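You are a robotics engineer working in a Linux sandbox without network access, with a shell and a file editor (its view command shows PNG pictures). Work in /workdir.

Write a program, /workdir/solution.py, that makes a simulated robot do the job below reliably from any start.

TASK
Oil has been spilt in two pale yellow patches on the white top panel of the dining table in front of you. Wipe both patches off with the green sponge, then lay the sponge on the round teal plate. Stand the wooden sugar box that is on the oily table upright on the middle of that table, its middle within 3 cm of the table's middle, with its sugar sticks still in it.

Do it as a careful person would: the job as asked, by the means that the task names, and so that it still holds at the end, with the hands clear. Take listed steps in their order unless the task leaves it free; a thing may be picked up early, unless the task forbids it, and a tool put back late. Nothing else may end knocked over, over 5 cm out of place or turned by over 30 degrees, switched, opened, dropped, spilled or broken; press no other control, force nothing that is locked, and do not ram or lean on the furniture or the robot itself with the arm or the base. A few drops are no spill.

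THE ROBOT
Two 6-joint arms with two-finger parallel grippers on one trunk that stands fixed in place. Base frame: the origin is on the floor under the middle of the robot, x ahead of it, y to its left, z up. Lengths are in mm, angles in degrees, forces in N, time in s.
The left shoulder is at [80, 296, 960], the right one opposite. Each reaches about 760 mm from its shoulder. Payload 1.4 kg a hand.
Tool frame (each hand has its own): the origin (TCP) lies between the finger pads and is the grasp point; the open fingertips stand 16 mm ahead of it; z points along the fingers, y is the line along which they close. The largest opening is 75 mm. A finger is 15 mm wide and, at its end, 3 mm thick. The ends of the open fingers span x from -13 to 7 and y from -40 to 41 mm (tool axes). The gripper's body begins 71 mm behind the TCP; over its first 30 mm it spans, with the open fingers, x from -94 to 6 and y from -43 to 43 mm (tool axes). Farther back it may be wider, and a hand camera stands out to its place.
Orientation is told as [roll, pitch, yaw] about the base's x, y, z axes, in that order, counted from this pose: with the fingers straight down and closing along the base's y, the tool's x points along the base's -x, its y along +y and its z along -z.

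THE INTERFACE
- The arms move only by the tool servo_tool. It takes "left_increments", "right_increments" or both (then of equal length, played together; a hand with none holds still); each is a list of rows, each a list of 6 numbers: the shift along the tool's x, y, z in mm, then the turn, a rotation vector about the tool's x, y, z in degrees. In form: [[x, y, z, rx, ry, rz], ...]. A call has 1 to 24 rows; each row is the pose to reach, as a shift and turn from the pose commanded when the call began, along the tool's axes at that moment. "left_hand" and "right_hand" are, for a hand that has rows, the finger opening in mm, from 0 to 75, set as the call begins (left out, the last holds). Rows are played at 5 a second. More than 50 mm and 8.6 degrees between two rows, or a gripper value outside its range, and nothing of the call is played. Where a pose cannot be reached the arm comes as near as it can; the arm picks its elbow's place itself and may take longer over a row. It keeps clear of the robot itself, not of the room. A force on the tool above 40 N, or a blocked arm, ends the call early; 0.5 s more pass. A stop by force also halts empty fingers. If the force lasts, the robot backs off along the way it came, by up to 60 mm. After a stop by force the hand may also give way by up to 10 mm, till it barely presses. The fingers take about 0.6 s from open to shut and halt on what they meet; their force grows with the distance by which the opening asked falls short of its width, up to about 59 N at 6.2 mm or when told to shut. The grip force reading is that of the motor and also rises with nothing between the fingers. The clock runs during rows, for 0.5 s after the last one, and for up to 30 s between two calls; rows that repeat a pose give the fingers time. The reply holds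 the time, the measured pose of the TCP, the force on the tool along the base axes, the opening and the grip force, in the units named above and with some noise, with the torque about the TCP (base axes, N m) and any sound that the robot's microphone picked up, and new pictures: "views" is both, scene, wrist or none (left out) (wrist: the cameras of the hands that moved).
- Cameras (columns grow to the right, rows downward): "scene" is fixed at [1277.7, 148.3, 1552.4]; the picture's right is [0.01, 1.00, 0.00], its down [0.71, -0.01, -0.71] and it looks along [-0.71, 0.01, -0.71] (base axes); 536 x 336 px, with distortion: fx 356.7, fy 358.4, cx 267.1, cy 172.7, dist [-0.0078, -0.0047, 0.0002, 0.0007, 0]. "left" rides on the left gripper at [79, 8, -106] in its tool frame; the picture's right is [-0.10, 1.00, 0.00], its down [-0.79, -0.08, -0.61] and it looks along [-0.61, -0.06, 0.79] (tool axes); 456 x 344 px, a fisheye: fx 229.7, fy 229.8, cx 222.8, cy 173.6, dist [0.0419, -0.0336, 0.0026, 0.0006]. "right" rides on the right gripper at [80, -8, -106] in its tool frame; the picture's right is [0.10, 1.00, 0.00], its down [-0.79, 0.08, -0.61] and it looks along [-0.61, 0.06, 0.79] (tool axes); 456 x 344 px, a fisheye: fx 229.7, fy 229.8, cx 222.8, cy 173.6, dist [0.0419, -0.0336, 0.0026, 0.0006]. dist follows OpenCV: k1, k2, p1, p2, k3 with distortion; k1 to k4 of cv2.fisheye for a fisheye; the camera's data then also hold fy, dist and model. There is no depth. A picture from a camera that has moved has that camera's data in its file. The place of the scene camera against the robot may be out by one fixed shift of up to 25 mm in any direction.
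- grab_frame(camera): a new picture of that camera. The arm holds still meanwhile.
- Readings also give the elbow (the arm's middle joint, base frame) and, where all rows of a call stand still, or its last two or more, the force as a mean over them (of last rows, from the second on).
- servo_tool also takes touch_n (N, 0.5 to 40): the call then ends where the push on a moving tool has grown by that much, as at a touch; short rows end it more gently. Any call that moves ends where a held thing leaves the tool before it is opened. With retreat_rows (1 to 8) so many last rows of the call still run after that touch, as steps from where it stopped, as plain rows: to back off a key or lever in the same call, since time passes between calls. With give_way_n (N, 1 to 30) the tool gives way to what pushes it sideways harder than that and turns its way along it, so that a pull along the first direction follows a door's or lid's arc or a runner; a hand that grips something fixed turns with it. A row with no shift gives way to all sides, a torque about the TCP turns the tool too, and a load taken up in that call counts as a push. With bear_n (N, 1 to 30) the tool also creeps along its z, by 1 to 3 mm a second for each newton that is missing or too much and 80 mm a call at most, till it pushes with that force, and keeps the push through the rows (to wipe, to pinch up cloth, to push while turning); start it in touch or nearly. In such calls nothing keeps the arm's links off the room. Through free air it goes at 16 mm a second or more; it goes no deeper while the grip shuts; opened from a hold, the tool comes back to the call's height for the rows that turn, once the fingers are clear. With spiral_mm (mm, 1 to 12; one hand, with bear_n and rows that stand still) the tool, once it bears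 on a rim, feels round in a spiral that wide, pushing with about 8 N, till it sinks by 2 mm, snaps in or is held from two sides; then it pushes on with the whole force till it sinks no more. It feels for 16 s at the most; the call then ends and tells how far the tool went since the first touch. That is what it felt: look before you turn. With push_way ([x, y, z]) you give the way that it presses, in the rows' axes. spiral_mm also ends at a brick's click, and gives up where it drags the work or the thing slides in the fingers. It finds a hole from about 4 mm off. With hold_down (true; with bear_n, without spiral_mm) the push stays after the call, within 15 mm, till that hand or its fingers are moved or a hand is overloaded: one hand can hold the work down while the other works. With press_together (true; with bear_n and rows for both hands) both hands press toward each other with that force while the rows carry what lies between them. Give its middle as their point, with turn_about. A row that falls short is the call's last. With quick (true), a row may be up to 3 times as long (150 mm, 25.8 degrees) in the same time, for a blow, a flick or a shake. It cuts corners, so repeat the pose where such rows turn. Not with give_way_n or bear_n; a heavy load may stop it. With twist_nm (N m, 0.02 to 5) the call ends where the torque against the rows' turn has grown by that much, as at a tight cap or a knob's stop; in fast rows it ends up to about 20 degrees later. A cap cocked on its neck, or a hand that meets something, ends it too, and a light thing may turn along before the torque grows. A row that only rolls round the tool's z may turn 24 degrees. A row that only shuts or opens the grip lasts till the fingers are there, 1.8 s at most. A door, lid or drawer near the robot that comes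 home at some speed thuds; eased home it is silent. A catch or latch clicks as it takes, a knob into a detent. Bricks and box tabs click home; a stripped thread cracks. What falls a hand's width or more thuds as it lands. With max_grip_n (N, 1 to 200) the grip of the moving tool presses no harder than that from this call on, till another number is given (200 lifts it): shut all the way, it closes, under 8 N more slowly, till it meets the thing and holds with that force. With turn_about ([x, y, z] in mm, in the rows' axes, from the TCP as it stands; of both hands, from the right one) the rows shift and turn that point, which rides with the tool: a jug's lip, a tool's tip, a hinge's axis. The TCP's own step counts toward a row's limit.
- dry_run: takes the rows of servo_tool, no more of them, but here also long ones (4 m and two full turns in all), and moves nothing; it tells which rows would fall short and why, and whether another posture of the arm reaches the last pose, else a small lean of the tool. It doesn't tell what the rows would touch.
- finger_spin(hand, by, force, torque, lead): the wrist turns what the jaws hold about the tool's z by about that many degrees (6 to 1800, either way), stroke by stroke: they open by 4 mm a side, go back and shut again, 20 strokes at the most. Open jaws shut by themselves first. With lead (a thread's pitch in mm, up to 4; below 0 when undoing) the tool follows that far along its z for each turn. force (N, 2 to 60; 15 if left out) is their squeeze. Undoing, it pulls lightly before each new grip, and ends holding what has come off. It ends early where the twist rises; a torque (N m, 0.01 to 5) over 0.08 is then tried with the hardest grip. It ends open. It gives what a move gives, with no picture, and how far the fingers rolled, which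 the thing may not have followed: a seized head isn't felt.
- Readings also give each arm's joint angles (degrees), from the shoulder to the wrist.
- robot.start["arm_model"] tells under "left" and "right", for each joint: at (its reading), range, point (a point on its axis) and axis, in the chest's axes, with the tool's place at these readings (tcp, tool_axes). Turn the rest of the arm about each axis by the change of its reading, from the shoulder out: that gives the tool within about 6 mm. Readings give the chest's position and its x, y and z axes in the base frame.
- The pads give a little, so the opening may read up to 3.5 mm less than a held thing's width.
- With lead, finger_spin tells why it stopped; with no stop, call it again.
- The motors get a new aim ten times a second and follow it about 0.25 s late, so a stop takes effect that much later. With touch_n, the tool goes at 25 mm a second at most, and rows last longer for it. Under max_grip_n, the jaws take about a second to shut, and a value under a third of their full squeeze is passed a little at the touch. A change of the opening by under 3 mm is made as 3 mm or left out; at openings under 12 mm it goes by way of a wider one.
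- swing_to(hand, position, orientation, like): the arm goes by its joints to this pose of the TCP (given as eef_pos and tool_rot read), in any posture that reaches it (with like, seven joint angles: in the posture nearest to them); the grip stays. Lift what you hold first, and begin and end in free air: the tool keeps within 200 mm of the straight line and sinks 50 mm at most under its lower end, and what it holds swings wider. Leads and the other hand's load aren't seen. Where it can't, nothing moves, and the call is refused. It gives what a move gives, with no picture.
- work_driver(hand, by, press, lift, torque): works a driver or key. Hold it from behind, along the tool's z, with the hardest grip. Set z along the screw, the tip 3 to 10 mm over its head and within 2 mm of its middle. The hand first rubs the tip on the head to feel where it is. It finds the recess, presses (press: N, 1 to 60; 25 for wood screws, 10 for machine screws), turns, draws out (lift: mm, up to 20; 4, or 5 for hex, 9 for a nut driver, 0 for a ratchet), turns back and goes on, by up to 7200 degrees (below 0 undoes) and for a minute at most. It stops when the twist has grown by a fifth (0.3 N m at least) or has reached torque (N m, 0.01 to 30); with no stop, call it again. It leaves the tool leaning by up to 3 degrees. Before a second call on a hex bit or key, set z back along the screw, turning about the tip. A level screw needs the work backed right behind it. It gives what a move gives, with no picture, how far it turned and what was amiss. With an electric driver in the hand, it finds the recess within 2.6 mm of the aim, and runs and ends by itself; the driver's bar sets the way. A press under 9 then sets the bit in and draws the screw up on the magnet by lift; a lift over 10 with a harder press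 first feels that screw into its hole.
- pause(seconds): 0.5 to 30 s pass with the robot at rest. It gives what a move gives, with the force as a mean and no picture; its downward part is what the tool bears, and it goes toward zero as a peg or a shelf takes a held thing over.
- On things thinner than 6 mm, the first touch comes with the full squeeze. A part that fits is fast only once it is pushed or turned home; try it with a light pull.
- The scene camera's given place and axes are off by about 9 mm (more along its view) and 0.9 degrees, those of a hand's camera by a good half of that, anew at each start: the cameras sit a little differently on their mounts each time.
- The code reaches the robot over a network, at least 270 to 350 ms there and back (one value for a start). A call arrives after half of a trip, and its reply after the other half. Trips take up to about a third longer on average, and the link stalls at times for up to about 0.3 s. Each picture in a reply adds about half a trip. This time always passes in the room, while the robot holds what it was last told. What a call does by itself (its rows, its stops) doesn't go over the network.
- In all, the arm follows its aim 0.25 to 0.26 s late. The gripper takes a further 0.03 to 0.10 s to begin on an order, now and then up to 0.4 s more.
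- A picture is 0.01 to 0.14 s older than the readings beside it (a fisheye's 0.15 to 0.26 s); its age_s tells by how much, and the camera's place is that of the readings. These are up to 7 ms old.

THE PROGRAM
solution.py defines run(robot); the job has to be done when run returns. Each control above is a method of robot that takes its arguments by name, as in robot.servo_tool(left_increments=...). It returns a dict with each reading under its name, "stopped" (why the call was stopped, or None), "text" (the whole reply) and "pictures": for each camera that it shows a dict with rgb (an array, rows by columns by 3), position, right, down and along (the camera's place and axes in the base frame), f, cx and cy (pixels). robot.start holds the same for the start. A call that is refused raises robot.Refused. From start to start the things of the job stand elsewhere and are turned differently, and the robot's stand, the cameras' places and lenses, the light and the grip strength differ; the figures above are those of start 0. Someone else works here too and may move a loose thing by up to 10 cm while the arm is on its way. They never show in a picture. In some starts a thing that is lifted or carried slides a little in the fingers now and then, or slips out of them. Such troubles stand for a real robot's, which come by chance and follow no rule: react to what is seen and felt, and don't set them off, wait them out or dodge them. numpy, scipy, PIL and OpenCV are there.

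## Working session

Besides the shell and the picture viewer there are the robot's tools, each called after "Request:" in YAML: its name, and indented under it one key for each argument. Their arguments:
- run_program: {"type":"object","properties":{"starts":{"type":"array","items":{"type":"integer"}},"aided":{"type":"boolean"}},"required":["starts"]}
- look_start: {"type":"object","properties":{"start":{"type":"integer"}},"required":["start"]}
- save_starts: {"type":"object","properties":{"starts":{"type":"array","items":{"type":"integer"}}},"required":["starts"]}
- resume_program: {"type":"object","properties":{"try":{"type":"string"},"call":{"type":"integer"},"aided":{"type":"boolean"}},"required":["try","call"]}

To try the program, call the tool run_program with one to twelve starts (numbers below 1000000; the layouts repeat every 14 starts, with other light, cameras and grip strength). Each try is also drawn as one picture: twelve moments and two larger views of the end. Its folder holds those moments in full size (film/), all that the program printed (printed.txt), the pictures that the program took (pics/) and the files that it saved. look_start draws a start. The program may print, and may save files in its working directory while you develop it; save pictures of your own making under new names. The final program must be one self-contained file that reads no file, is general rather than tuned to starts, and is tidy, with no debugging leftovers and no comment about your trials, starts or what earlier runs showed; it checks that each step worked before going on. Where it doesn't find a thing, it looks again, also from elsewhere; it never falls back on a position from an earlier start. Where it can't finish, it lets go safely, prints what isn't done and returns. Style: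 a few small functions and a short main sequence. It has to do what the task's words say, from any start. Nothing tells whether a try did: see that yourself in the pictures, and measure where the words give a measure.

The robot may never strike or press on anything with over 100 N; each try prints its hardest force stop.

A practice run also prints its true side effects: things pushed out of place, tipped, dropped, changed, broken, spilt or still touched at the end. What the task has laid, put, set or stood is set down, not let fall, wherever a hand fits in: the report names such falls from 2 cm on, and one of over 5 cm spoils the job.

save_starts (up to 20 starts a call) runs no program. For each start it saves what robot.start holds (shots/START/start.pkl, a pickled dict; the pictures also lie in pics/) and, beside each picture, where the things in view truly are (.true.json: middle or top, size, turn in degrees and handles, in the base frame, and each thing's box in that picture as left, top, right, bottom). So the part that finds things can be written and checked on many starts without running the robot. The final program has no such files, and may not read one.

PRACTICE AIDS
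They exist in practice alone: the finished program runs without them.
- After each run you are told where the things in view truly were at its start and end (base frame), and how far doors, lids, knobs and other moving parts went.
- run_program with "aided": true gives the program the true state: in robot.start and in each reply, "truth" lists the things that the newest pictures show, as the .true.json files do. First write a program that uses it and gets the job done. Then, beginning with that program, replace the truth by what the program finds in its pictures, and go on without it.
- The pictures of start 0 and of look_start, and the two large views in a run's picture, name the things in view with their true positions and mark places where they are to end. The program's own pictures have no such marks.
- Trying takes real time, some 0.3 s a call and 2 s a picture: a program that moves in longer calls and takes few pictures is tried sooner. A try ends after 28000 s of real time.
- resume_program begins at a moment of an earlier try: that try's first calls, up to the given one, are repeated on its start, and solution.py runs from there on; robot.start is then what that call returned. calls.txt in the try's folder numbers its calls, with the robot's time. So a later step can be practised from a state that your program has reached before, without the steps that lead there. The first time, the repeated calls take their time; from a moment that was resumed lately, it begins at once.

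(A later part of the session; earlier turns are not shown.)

Request:
run_program:
  starts: [1,0,3]
  aided: true

```text
start 1: the program ran to its end; ended at 143 s after 90 calls; force stops 0; side effects: none; picture: runs/006_start1/film.png
truly, at the start (base frame, mm): sponge middle [450.0, -150.0, 766.0]; teal plate middle [355.0, 168.0, 758.0], turned 19.0 degrees; wooden sugar box middle [606.0, 164.0, 777.0], turned 0.0 degrees; first dining table top [605.0, 40.0, 750.0], turned 0.0 degrees; sugar stick middle [606.0, 189.0, 759.0], turned 0.0 degrees; sugar stick middle [606.0, 164.0, 759.0], turned 0.0 degrees; sugar stick middle [606.0, 139.0, 759.0], turned 0.0 degrees
truly, at the end (base frame, mm): sponge middle [362.0, 169.0, 772.0]; teal plate middle [355.0, 168.0, 758.0], turned 19.0 degrees; wooden sugar box middle [606.0, 164.0, 777.0], turned 0.0 degrees; first dining table top [605.0, 40.0, 750.0], turned 0.0 degrees; sugar stick middle [606.0, 189.0, 759.0], turned 0.0 degrees; sugar stick middle [606.0, 164.0, 759.0], turned 0.0 degrees; sugar stick middle [606.0, 139.0, 759.0], turned 0.0 degrees; espresso cup middle [850.0, 220.0, 778.0], turned 0.0 degrees
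1.5, -1.0, 0.6] gap 28.1 8.7N   
  72 t112.1 r n1 [439.8 -20.1 814.8] [0.1, -29.8, 37.5] F[-3.2, -1.9, 0.8] gap 28.1 9.5N   
  73 t115.7 r n14 [348.7 167.  816.6] [0.1, -30.1, 59.9] F[-3.9, -7.4, 1.0] gap 28.1 9.4N   
  74 t117.5 r n5 [351.6 171.  799.8] [0.1, -30.6, 59.9] F[-0.4, -0.5, 1.5] gap 28.1 9.7N   
  75 t118.7 r n2 [352.8 171.2 795.8] [-0.1, -31.1, 59.8] F[-0.8, -2.8, 4.1] gap 28.3 9.6N   
  76 t119.9 r n2 [352.4 170.  795. ] [0.0, -30.9, 59.8] F[-3.3, -5.2, 3.1] gap 28.3 10.1N   
  77 t120.9 r n1 [351.9 170.4 794.7] [0.0, -30.8, 59.8] F[-1.8, -2.5, 5.0] gap 28.3 10.4N   
  78 t122.0 r n1 [352.2 170.2 794.2] [0.0, -30.7, 59.8] F[2.3, 4.2, 3.3] gap 28.4 10.6N   
  79 t124.4 r n6 [348.6 163.6 785.5] [0.0, -29.0, 59.7] F[-1.2, -1.1, 2.0] gap 75.0 0.0N 75  
  80 t126.6 r n7 [333.8 138.4 825.3] [0.0, -27.3, 59.6] F[2.7, 5.6, -0.4] gap 75.0 0.0N   
  81 t128.0 r n3 [331.8 134.4 890.9] [-0.2, -29.3, 59.7] F[-0.4, -0.3, -2.1] gap 75.0 0.0N   
  82 t131.6 r n14 [ 292.1 -399.1  983.4] [0.7, -0.6, 0.1] F[-4.8, 1.2, -3.2] gap 75.0 0.1N   
    [83] scene  sponge [354 176  63] 0.95 plate [355 171   0] 0.60 box [609 167  -1] 0.93 mug [831 233  -1] 0.62
  84 t135.4 l n10 [553.5 216.9 922.9] [-0.5, -12.2, -0.8] F[-0.5, 0.8, -0.3] gap 75.0 0.1N   
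  85 t136.4 l n1 [553.9 216.8 922.9] [-0.6, -12.3, -0.8] F[-6.2, 1.2, -1.0] gap 75.0 0.1N  {'views': 'wrist'} 
    [85] wrist box [604.4 164.  749.5  -0.8] score 0.85
    [86] scene  sponge [354 177  63] 0.95 plate [354 171   1] 0.60 box [609 167   0] 0.94 mug [831 233   0] 0.62
  87 t139.4 l n4 [530.8 218.9 824.1] [0.4, -23.1, -1.0] F[10.5, -0.6, -1.1] gap 75.0 0.1N   
  88 t140.4 l n1 [531.6 219.4 826. ] [0.1, -24.2, -0.8] F[1.2, 0.2, -0.8] gap 75.0 0.0N   
  89 t141.4 l n1 [532.9 218.2 829.4] [0.1, -24.6, -0.9] F[2.0, 0.5, -2.1] gap 75.0 0.0N   
  90 t142.4 l n1 [532.9 218.1 829.4] [0.1, -24.6, -0.9] F[-1.3, 0.3, -1.9] gap 75.0 0.2N  {'views': 'wrist'} 
    [90] wrist box None score 0.33
Traceback (most recent call last):
  File "solution.py", line 500, in run
    _run(_Rec(robot))
    ~~~~^^^^^^^^^^^^^
  File "solution.py", line 421, in run
    take(left, room, "box", grip, pitch, 45)
    ~~~~^^^^^^^^^^^^^^^^^^^^^^^^^^^^^^^^^^^^
  File "solution.py", line 337, in take
    pose = facing(arm.look(room.table).find(name), pose[3])
  File "solution.py", line 325, in facing
    return np.r_[pose[:3], heading + (pose[3] - heading + 90) % 180 - 90]
                 ~~~~^^^^
TypeError: 'NoneType' object is not subscriptable

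start 0: the program ran to its end; ended at 215 s after 131 calls; force stops 0; side effects: spare sponge was laid on the spill, not wiped over it; picture: runs/006_start0/film.png
truly, at the start (base frame, mm): sponge middle [334.0, -64.0, 766.0]; teal plate middle [377.0, 308.0, 758.0], turned 15.0 degrees; wooden sugar box middle [615.0, 223.0, 777.0], turned 0.0 degrees; first dining table top [605.0, 90.0, 750.0], turned 0.0 degrees; sugar stick middle [615.0, 248.0, 759.0], turned 0.0 degrees; sugar stick middle [615.0, 223.0, 759.0], turned 0.0 degrees; sugar stick middle [615.0, 198.0, 759.0], turned 0.0 degrees
truly, at the end (base frame, mm): sponge middle [377.0, 302.0, 772.0]; teal plate middle [377.0, 308.0, 758.0], turned 15.0 degrees; wooden sugar box middle [615.0, 223.0, 777.0], turned 0.0 degrees; first dining table top [605.0, 90.0, 750.0], turned 0.0 degrees; sugar stick middle [615.0, 248.0, 759.0], turned 0.0 degrees; sugar stick middle [615.0, 223.0, 759.0], turned 0.0 degrees; sugar stick middle [615.0, 198.0, 759.0], turned 0.0 degrees; espresso cup middle [850.0, 270.0, 778.0], turned 0.0 degrees
p 29.5 10.1N   
  113 t183.8 l n3 [322.8 -70.7 816.1] [-0.1, -20.0, 8.1] F[0.2, -0.5, -2.0] gap 29.5 9.0N   
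  114 t184.9 l n1 [322.9 -70.7 816.1] [-0.1, -20.0, 8.1] F[0.2, 0.5, -2.7] gap 29.5 9.2N  {'views': 'wrist'} 
  115 t190.8 l n24 [365.1 298.6 818.6] [-1.2, -20.4, 2.3] F[-1.5, -0.9, -2.3] gap 29.5 9.5N   
  116 t191.9 l n1 [367.6 301.4 818.8] [-0.2, -20.5, 1.0] F[-3.0, -0.7, 0.1] gap 29.5 9.2N   
  117 t194.0 l n6 [370.6 302.5 794.8] [0.0, -20.3, 1.0] F[-1.7, 0.0, 1.0] gap 29.5 10.0N   
  118 t195.1 l n1 [368.4 302.5 793.4] [0.0, -20.1, 1.3] F[2.6, -0.2, 0.5] gap 29.5 9.7N   
  119 t197.6 l n6 [368.2 303.  793.2] [0.2, -20.1, 1.2] F[0.5, 0.6, 0.7] gap 74.8 0.0N 75  
  120 t200.0 l n7 [338.4 301.9 847.8] [0.3, -19.0, 1.1] F[0.0, 1.5, -3.8] gap 74.8 0.1N   
  121 t201.4 l n3 [339.1 302.4 919.1] [-0.2, -20.2, 1.4] F[1.6, -0.6, -0.3] gap 74.8 0.1N   
  122 t202.6 r n1 [ 291.7 -400.3  982.4] [-0.2, -0.4, 0.2] F[1.6, 0.1, 2.4] gap 75.0 0.1N   
    [123] scene  sponge [370 297   0] 0.95 plate [374 302   2] 0.67 box [616 218   0] 0.95 mug [831 264  -1] 0.68
  124 t206.0 l n7 [560.5 272.7 920.7] [-0.2, -12.4, 0.2] F[-7.3, 0.1, -0.3] gap 74.8 0.0N   
  125 t207.1 l n1 [557.1 272.8 917.1] [-0.2, -11.2, 0.1] F[-6.2, 0.7, -1.7] gap 74.8 0.0N  {'views': 'wrist'} 
    [125] wrist box [614.7 224.7 748.6   0.2] score 0.75
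    [126] scene  sponge [371 296   4] 0.35 plate [378 302   5] 0.37 box [616 218   0] 0.95 mug [832 264  -2] 0.68
  127 t210.1 l n4 [543.9 276.3 824.9] [0.0, -18.7, 0.4] F[4.8, 0.1, 1.5] gap 74.8 0.1N   
  128 t211.2 l n1 [541.5 276.3 826.4] [0.0, -19.4, 0.4] F[5.9, -0.3, -1.2] gap 74.8 0.0N   
  129 t212.3 l n1 [541.6 277.1 827.4] [0.1, -19.5, 0.2] F[-2.8, 0.0, -0.9] gap 74.8 0.0N   
  130 t213.4 l n1 [544.7 276.1 830.7] [0.0, -20.2, 0.1] F[-0.8, 1.0, -1.7] gap 74.8 0.1N   
  131 t214.4 l n1 [544.9 276.2 830.9] [0.0, -20.2, 0.1] F[-0.3, 0.0, -1.9] gap 74.8 0.0N  {'views': 'wrist'} 
    [131] wrist box None score 0.34
Traceback (most recent call last):
  File "solution.py", line 500, in run
    _run(_Rec(robot))
    ~~~~^^^^^^^^^^^^^
  File "solution.py", line 421, in run
    take(left, room, "box", grip, pitch, 45)
    ~~~~^^^^^^^^^^^^^^^^^^^^^^^^^^^^^^^^^^^^
  File "solution.py", line 337, in take
    pose = facing(arm.look(room.table).find(name), pose[3])
  File "solution.py", line 325, in facing
    return np.r_[pose[:3], heading + (pose[3] - heading + 90) % 180 - 90]
                 ~~~~^^^^
TypeError: 'NoneType' object is not subscriptable

start 3: the program ran to its end; ended at 161 s after 102 calls; force stops 0; side effects: none; picture: runs/006_start3/film.png
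truly, at the start (base frame, mm): sponge middle [500.0, -150.0, 766.0]; teal plate middle [406.0, 141.0, 758.0], turned -93.0 degrees; wooden sugar box middle [679.0, 273.0, 777.0], turned 0.0 degrees; first dining table top [655.0, 40.0, 750.0], turned 0.0 degrees; sugar stick middle [679.0, 248.0, 759.0], turned 0.0 degrees; sugar stick middle [679.0, 273.0, 759.0], turned 0.0 degrees; sugar stick middle [679.0, 298.0, 759.0], turned 0.0 degrees
truly, at the end (base frame, mm): sponge middle [412.0, 137.0, 772.0]; teal plate middle [406.0, 141.0, 758.0], turned -94.0 degrees; wooden sugar box middle [679.0, 273.0, 777.0], turned 0.0 degrees; first dining table top [655.0, 40.0, 750.0], turned 0.0 degrees; sugar stick middle [679.0, 298.0, 759.0], turned 0.0 degrees; sugar stick middle [679.0, 273.0, 759.0], turned 0.0 degrees; sugar stick middle [679.0, 248.0, 759.0], turned 0.0 degrees; espresso cup middle [900.0, 220.0, 778.0], turned 0.0 degrees
91 t147.7 l n6 [610.8 329.  835.3] [-0.1, -37.9, -3.0] F[-3.3, 0.4, 2.1] gap 75.0 0.0N   
  92 t148.7 l n1 [609.4 328.6 827.4] [-0.1, -37.8, -3.0] F[0.7, 0.4, 1.6] gap 75.0 0.1N   
  93 t149.8 l n1 [609.4 328.9 827.4] [-0.1, -37.8, -3.0] F[1.3, 0.1, 2.1] gap 75.0 0.1N  {'views': 'wrist'} 
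    [93] wrist box [683.9 269.9 744.5  -4.6] score 0.46
  94 t151.2 l n1 [614.9 327.9 821. ] [0.2, -37.7, -4.9] F[-10.2, -1.0, 0.1] gap 75.0 0.1N   
  95 t152.2 l n1 [620.6 326.9 828.9] [0.1, -38.3, -4.9] F[-7.1, 0.1, 0.3] gap 75.0 0.0N   
  96 t153.3 l n1 [620.6 326.9 829. ] [0.1, -38.3, -4.9] F[-6.0, -0.8, 0.4] gap 75.0 0.1N  {'views': 'wrist'} 
    [96] wrist box [852.1 231.8 748.7  -2.9] score 0.50
  97 t155.6 l n7 [701.3 306.2 828. ] [-0.5, -38.0, -4.1] F[-7.7, 0.4, 0.9] gap 75.0 0.1N   ['left hand out of reach, approached as far as the arm can: row 4 (row 4: the arm is stretched; short by 12.0 mm and 0.0 degrees)']
  98 t156.7 l n4 [702.2 306.1 829.8] [-0.4, -38.2, -4.1] F[-2.7, 0.6, 1.0] gap 75.0 0.0N   ['left hand out of reach, approached as far as the arm can: row 1 (row 1: the arm is stretched; short by 22.0 mm and 0.0 degrees)']
  99 t157.8 l n4 [702.3 306.1 829.9] [-0.4, -38.2, -4.1] F[-2.5, 0.3, 1.6] gap 75.0 0.2N   ['left hand out of reach, approached as far as the arm can: row 1 (row 1: the arm is stretched; short by 20.0 mm and 0.0 degrees)']
  100 t158.8 l n4 [702.5 305.7 830.3] [-0.4, -38.3, -4.1] F[-0.8, 0.0, 0.8] gap 75.0 0.2N   ['left hand out of reach, approached as far as the arm can: row 1 (row 1: the arm is stretched; short by 21.0 mm and 0.0 degrees)']
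  101 t159.9 l n4 [702.6 305.6 830.3] [-0.4, -38.3, -4.1] F[-2.6, 0.5, 0.7] gap 75.0 0.0N   ['left hand out of reach, approached as far as the arm can: row 1 (row 1: the arm is stretched; short by 21.0 mm and 0.0 degrees)']
  102 t161.0 l n1 [702.6 305.6 830.3] [-0.4, -38.3, -4.1] F[-1.3, 0.9, 1.5] gap 75.0 0.1N  {'views': 'wrist'} 
    [102] wrist box None score 0.20
Traceback (most recent call last):
  File "solution.py", line 500, in run
    _run(_Rec(robot))
    ~~~~^^^^^^^^^^^^^
  File "solution.py", line 421, in run
    take(left, room, "box", grip, pitch, 45)
    ~~~~^^^^^^^^^^^^^^^^^^^^^^^^^^^^^^^^^^^^
  File "solution.py", line 337, in take
    pose = facing(arm.look(room.table).find(name), pose[3])
  File "solution.py", line 325, in facing
    return np.r_[pose[:3], heading + (pose[3] - heading + 90) % 180 - 90]
                 ~~~~^^^^
TypeError: 'NoneType' object is not subscriptable
```

```bash
cd /workdir; head -c 14000 runs/006_start1/printed.txt
```

```text
    [0] scene  sponge [ 459 -148    1] 0.95 plate [364 168   4] 0.90 box [619 163  -1] 0.93 mug [842 229  -3] 0.62
  1 t1.6 l n1 [348.2 184.3 962. ] [-0.5, 0.0, 0.0] F[0.3, 0.6, 0.3] gap 75.0 0.0N  {'views': 'wrist'} 
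    mount [ 6.8  3.2 -5.5]
  2 t3.9 l n6 [287.9 401.  977.6] [0.0, 0.7, 0.3] F[2.3, 0.1, -0.4] gap 75.0 0.0N   
  3 t6.9 r n11 [ 428.8 -147.6  901.4] [0.2, -10.2, 1.3] F[3.3, -0.1, 1.5] gap 75.0 0.1N   
  4 t7.9 r n1 [ 428.8 -147.5  901.2] [0.2, -10.1, 1.3] F[-1.4, -0.5, 0.6] gap 75.0 0.1N  {'views': 'wrist'} 
    mount [ 0.5 -1.5 -2.8]
    [4] wrist sponge [ 452.1 -144.2  753.2   -1.9] score 0.96
    [5] scene  sponge [ 459 -148    2] 0.96 plate [364 168   3] 0.90 box [620 163  -1] 0.93 mug [842 229  -1] 0.62
  6 t10.8 r n4 [ 415.7 -145.3  816. ] [-0.6, -29.1, -1.3] F[4.6, 3.2, -1.6] gap 75.0 0.3N   
  7 t11.9 r n1 [ 413.4 -142.9  820.7] [0.0, -30.0, -2.1] F[4.5, 1.1, -1.2] gap 75.0 0.0N   
  8 t12.9 r n1 [ 413.6 -142.9  820.6] [0.0, -30.1, -2.1] F[4.3, 1.8, -1.3] gap 75.0 0.1N  {'views': 'wrist'} 
    mount [ 0.9 -1.1 -2.9]
    [8] wrist sponge [ 448.  -144.5  755.4   -1.4] score 0.93
    [9] scene  sponge [ 459 -148    1] 0.96 plate [364 168   3] 0.90 box [619 163   0] 0.92 mug [842 229   0] 0.62
    shift [-10.7   3.7] table [602.6  44.3 750.   -0.2] oil [array([594., -65.]), array([443., -17.])]
  10 t15.2 r n1 [ 413.4 -142.9  820.6] [0.0, -30.0, -2.1] F[3.7, 1.3, -1.0] gap 75.0 0.0N 75  
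  11 t16.9 r n4 [ 429.6 -144.4  798.9] [0.1, -30.5, -1.5] F[-4.4, -1.1, 1.5] gap 75.0 0.1N   
  12 t17.9 r n1 [ 431.9 -143.9  794.3] [0.0, -30.5, -1.5] F[-3.2, -0.1, 0.5] gap 75.0 0.1N   
  13 t19.3 r n3 [ 440.1 -144.1  783.2] [-0.1, -29.8, -1.1] F[-3.0, -1.8, 3.3] gap 75.0 0.0N   
  14 t20.3 r n1 [ 440.3 -144.2  783.1] [-0.1, -29.8, -1.2] F[-3.3, -1.9, 0.2] gap 75.0 0.1N  {'views': 'wrist'} 
    [14] wrist sponge [ 444.7 -146.6  755.2   -1.6] score 0.92
  15 t27.1 r n8 [ 443.1 -143.5  784.8] [0.4, -30.1, -1.3] F[-2.0, -0.7, 1.6] gap 31.1 8.4N 0 {'max_grip_n': 15} 
  16 t28.1 r n1 [ 443.2 -143.5  784.9] [0.4, -30.1, -1.3] F[-1.9, -0.3, 2.3] gap 31.1 9.4N  {'views': 'wrist'} 
  17 t29.9 r n4 [ 439.3 -146.   804.1] [-0.5, -28.8, -1.0] F[-2.0, -0.4, -3.3] gap 28.1 8.8N   
  18 t31.2 r n2 [ 442.8 -143.5  814.8] [0.2, -29.9, -1.4] F[0.4, 0.0, -2.2] gap 28.1 9.2N   
  19 t32.2 r n1 [ 442.8 -143.4  814.8] [0.2, -29.9, -1.4] F[0.5, -0.6, -2.6] gap 28.1 9.4N  {'views': 'wrist'} 
  20 t35.7 r n12 [607.3 -94.4 829.1] [-0.5, -31.6, 24.2] F[-12.8, -5.4, 0.2] gap 28.1 9.3N   
  21 t36.7 r n1 [604.3 -96.  819.2] [0.0, -30.3, 24.4] F[-6.6, -0.8, 0.5] gap 28.1 9.6N   
  22 t38.5 r n5 [604.6 -95.9 789.8] [0.1, -30.3, 24.3] F[-4.2, -0.5, 3.6] gap 28.3 10.2N   
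  23 t39.6 r n1 [604.8 -95.7 789.5] [0.0, -30.4, 24.0] F[3.0, 1.0, 3.3] gap 28.3 9.7N   
  24 t40.7 r n1 [604.2 -95.4 786.8] [0.0, -30.4, 24.1] F[-3.5, -2.0, 4.4] gap 28.4 10.3N   
  25 t43.5 r n10 [604.7 -95.2 785.8] [0.0, -30.5, 24.1] F[-5.2, -2.5, 5.6] gap 28.4 10.3N  {'bear_n': 3} 
  26 t45.7 r n7 [594.1 -55.2 784.2] [-3.7, -32.4, 24.0] F[3.4, -1.6, 4.4] gap 28.4 10.2N  {'bear_n': 3} 
  27 t47.1 r n3 [585.  -35.8 783.5] [-3.9, -34.0, 23.9] F[9.1, 0.7, 4.6] gap 28.4 10.4N  {'bear_n': 3} 
  28 t48.1 r n1 [579.7 -32.9 784.2] [-3.6, -35.1, 23.9] F[8.2, 1.2, 4.5] gap 28.4 10.6N  {'bear_n': 3} 
  29 t49.1 r n1 [579.6 -32.9 784.1] [-3.6, -35.1, 23.9] F[7.0, 0.0, 5.2] gap 28.4 10.8N  {'views': 'wrist'} 
  31 t52.0 r n7 [587.7 -52.5 782.5] [3.3, -36.3, 24.2] F[0.5, 4.3, 6.2] gap 28.6 11.0N  {'bear_n': 3} 
  32 t53.8 r n5 [603.8 -93.  782.2] [3.8, -36.7, 24.5] F[3.9, 6.4, 4.7] gap 28.6 11.4N  {'bear_n': 3} 
  33 t54.9 r n1 [603.7 -93.1 782. ] [3.8, -36.7, 24.5] F[0.5, 4.6, 6.7] gap 28.6 11.6N  {'views': 'wrist'} 
  35 t57.8 r n7 [596.4 -76.5 780.9] [-2.4, -37.3, 24.2] F[7.4, 0.7, 5.9] gap 28.6 11.4N  {'bear_n': 3} 
  36 t59.6 r n5 [583.1 -49.7 780.8] [-5.0, -37.6, 23.9] F[2.9, -3.5, 6.4] gap 28.6 10.3N  {'bear_n': 3} 
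  37 t60.8 r n2 [576.5 -37.2 780.7] [-4.9, -37.6, 23.7] F[2.2, -4.1, 5.7] gap 28.6 10.9N  {'bear_n': 3} 
  38 t61.8 r n1 [576.5 -37.1 780.8] [-4.9, -37.6, 23.7] F[2.2, -3.8, 6.5] gap 28.6 10.5N  {'views': 'wrist'} 
  40 t64.1 r n4 [548.2 -23.6 788.7] [3.6, -24.8, 25.3] F[-8.1, -5.0, 2.3] gap 28.3 10.1N   
  41 t65.9 r n5 [561.  -36.9 795.2] [1.5, -25.9, 24.2] F[8.8, 3.8, -1.6] gap 28.1 10.2N   
  42 t67.3 r n3 [575.1 -39.6 807.6] [0.0, -28.8, 24.2] F[11.7, 6.5, -2.1] gap 28.1 9.3N   
  43 t68.3 r n1 [577.1 -38.5 814.2] [-0.2, -30.2, 24.3] F[8.1, 4.6, -0.6] gap 28.1 9.2N   
  44 t70.8 r n8 [462.7 -46.4 814.9] [-0.5, -30.1, 37.0] F[3.8, 2.3, -0.9] gap 28.1 9.0N   
  45 t72.4 r n4 [462.5 -42.5 796.9] [-0.1, -31.4, 37.7] F[3.4, -0.2, 0.2] gap 28.1 9.4N   
  46 t73.6 r n2 [461.7 -43.3 790.7] [-0.1, -31.0, 37.8] F[-0.4, -0.2, 4.4] gap 28.1 9.2N   
  47 t74.6 r n1 [461.4 -43.  788.3] [0.0, -30.8, 37.7] F[-1.6, -1.1, 3.5] gap 28.3 9.8N   
  48 t75.6 r n1 [461.1 -43.2 786.9] [-0.1, -30.7, 37.7] F[-2.0, -1.3, 4.1] gap 28.3 10.5N   
  49 t78.4 r n10 [462.3 -42.4 783.5] [-0.2, -30.9, 37.7] F[-1.7, -0.7, 7.5] gap 28.6 11.1N  {'bear_n': 5} 
  50 t80.7 r n7 [441.8  -4.7 781.7] [-4.6, -33.1, 37.9] F[2.0, -3.6, 6.7] gap 28.6 10.7N  {'bear_n': 5} 
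  51 t82.1 r n3 [427.3  10.7 781.4] [-4.8, -35.0, 37.8] F[5.4, -1.7, 6.8] gap 28.6 11.0N  {'bear_n': 5} 
  52 t83.1 r n1 [422.5  11.9 781.8] [-4.4, -36.1, 37.8] F[6.2, 1.5, 5.9] gap 28.6 10.5N  {'bear_n': 5} 
  53 t84.1 r n1 [422.2  11.7 782. ] [-4.4, -36.1, 37.8] F[6.0, -0.2, 4.8] gap 28.4 10.8N  {'views': 'wrist'} 
  55 t87.1 r n7 [435.5  -6.7 780. ] [4.1, -37.4, 37.8] F[-0.6, 7.1, 7.1] gap 28.6 11.8N  {'bear_n': 5} 
  56 t89.0 r n5 [459.7 -45.3 779.1] [4.3, -37.7, 38.2] F[-5.4, 2.9, 8.3] gap 28.6 12.3N  {'bear_n': 5} 
  57 t90.0 r n1 [459.7 -45.3 779.3] [4.3, -37.8, 38.2] F[-3.6, 4.2, 7.7] gap 28.6 11.9N  {'views': 'wrist'} 
  59 t92.9 r n7 [448.9 -28.2 778. ] [-4.4, -38.0, 38.2] F[3.9, -1.9, 7.4] gap 28.6 11.7N  {'bear_n': 5} 
  60 t94.7 r n5 [427.   -0.2 778.5] [-6.4, -38.5, 37.9] F[3.9, -5.0, 7.6] gap 28.6 11.4N  {'bear_n': 5} 
  61 t95.7 r n1 [420.1   7.5 778.5] [-6.2, -38.6, 37.8] F[6.3, -2.5, 8.8] gap 28.6 11.4N  {'bear_n': 5} 
  62 t96.7 r n1 [420.1   7.5 778.5] [-6.2, -38.6, 37.8] F[5.8, -2.4, 8.0] gap 28.6 11.1N  {'views': 'wrist'} 
  64 t99.0 r n4 [388.9  10.2 787.4] [4.5, -23.6, 38.2] F[-2.8, -1.6, 2.0] gap 28.3 10.4N   
  65 t100.8 r n5 [401.4   0.4 793.7] [2.1, -24.9, 37.7] F[3.0, 3.8, -1.2] gap 28.1 9.4N   
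  66 t102.3 r n3 [417.1   1.2 811.9] [-0.4, -28.7, 37.6] F[3.7, 3.3, -3.3] gap 28.1 9.1N   
  67 t103.3 r n1 [421.9   6.2 815.5] [-0.2, -30.5, 37.5] F[5.0, 5.1, -1.9] gap 28.1 9.5N   
  68 t106.3 r n11 [ 446.7 -141.   817.7] [0.8, -30.6, -1.1] F[4.7, 1.8, -1.8] gap 28.1 9.4N   
  69 t107.3 r n1 [ 444.4 -144.7  815.7] [0.3, -30.1, -1.7] F[3.5, 1.5, -1.0] gap 28.1 9.0N   
    [70] scene  sponge [ 416 -138    3] 0.77 plate [353 171   2] 0.89 box [609 167  -1] 0.92 mug [831 233   0] 0.62
oil left []
  71 t111.1 r n9 [441.  -22.9 820.7] [-0.5, -30.6, 36.4] F[-1.5, -1.0, 0.6] gap 28.1 8.7N   
  72 t112.1 r n1 [439.8 -20.1 814.8] [0.1, -29.8, 37.5] F[-3.2, -1.9, 0.8] gap 28.1 9.5N   
  73 t115.7 r n14 [348.7 167.  816.6] [0.1, -30.1, 59.9] F[-3.9, -7.4, 1.0] gap 28.1 9.4N   
  74 t117.5 r n5 [351.6 171.  799.8] [0.1, -30.6, 59.9] F[-0.4, -0.5, 1.5] gap 28.1 9.7N   
  75 t118.7 r n2 [352.8 171.2 795.8] [-0.1, -31.1, 59.8] F[-0.8, -2.8, 4.1] gap 28.3 9.6N   
  76 t119.9 r n2 [352.4 170.  795. ] [0.0, -30.9, 59.8] F[-3.3, -5.2, 3.1] gap 28.3 10.1N   
  77 t120.9 r n1 [351.9 170.4 794.7] [0.0, -30.8, 59.8] F[-1.8, -2.5, 5.0] gap 28.3 10.4N   
  78 t122.0 r n1 [352.2 170.2 794.2] [0.0, -30.7, 59.8] F[2.3, 4.2, 3.3] gap 28.4 10.6N   
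  79 t124.4 r n6 [348.6 163.6 785.5] [0.0, -29.0, 59.7] F[-1.2, -1.1, 2.0] gap 75.0 0.0N 75  
  80 t126.6 r n7 [333.8 138.4 825.3] [0.0, -27.3, 59.6] F[2.7, 5.6, -0.4] gap 75.0 0.0N   
  81 t128.0 r n3 [331.8 134.4 890.9] [-0.2, -29.3, 59.7] F[-0.4, -0.3, -2.1] gap 75.0 0.0N   
  82 t131.6 r n14 [ 292.1 -399.1  983.4] [0.7, -0.6, 0.1] F[-4.8, 1.2, -3.2] gap 75.0 0.1N   
    [83] scene  sponge [354 176  63] 0.95 plate [355 171   0] 0.60 box [609 167  -1] 0.93 mug [831 233  -1] 0.62
  84 t135.4 l n10 [553.5 216.9 922.9] [-0.5, -12.2, -0.8] F[-0.5, 0.8, -0.3] gap 75.0 0.1N   
  85 t136.4 l n1 [553.9 216.8 922.9] [-0.6, -12.3, -0.8] F[-6.2, 1.2, -1.0] gap 75.0 0.1N  {'views': 'wrist'} 
    [85] wrist box [604.4 164.  749.5  -0.8] score 0.85
    [86] scene  sponge [354 177  63] 0.95 plate [354 171   1] 0.60 box [609 167   0] 0.94 mug [831 233   0] 0.62
  87 t139.4 l n4 [530.8 218.9 824.1] [0.4, -23.1, -1.0] F[10.5, -0.6, -1.1] gap 75.0 0.1N   
  88 t140.4 l n1 [531.6 219.4 826. ] [0.1, -24.2, -0.8] F[1.2, 0.2, -0.8] gap 75.0 0.0N   
  89 t141.4 l n1 [532.9 218.2 829.4] [0.1, -24.6, -0.9] F[2.0, 0.5, -2.1] gap 75.0 0.0N   
  90 t142.4 l n1 [532.9 218.1 829.4] [0.1, -24.6, -0.9] F[-1.3, 0.3, -1.9] gap 75.0 0.2N  {'views': 'wrist'} 
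    [90] wrist box None score 0.33
Traceback (most recent call last):
  File "solution.py", line 500, in run
    _run(_Rec(robot))
    ~~~~^^^^^^^^^^^^^
  File "solution.py", line 421, in run
    take(left, room, "box", grip, pitch, 45)
    ~~~~^^^^^^^^^^^^^^^^^^^^^^^^^^^^^^^^^^^^
  File "solution.py", line 337, in take
    pose = facing(arm.look(room.table).find(name), pose[3])
  File "solution.py", line 325, in facing
    return np.r_[pose[:3], heading + (pose[3] - heading + 90) % 180 - 90]
                 ~~~~^^^^
TypeError: 'NoneType' object is not subscriptable
```

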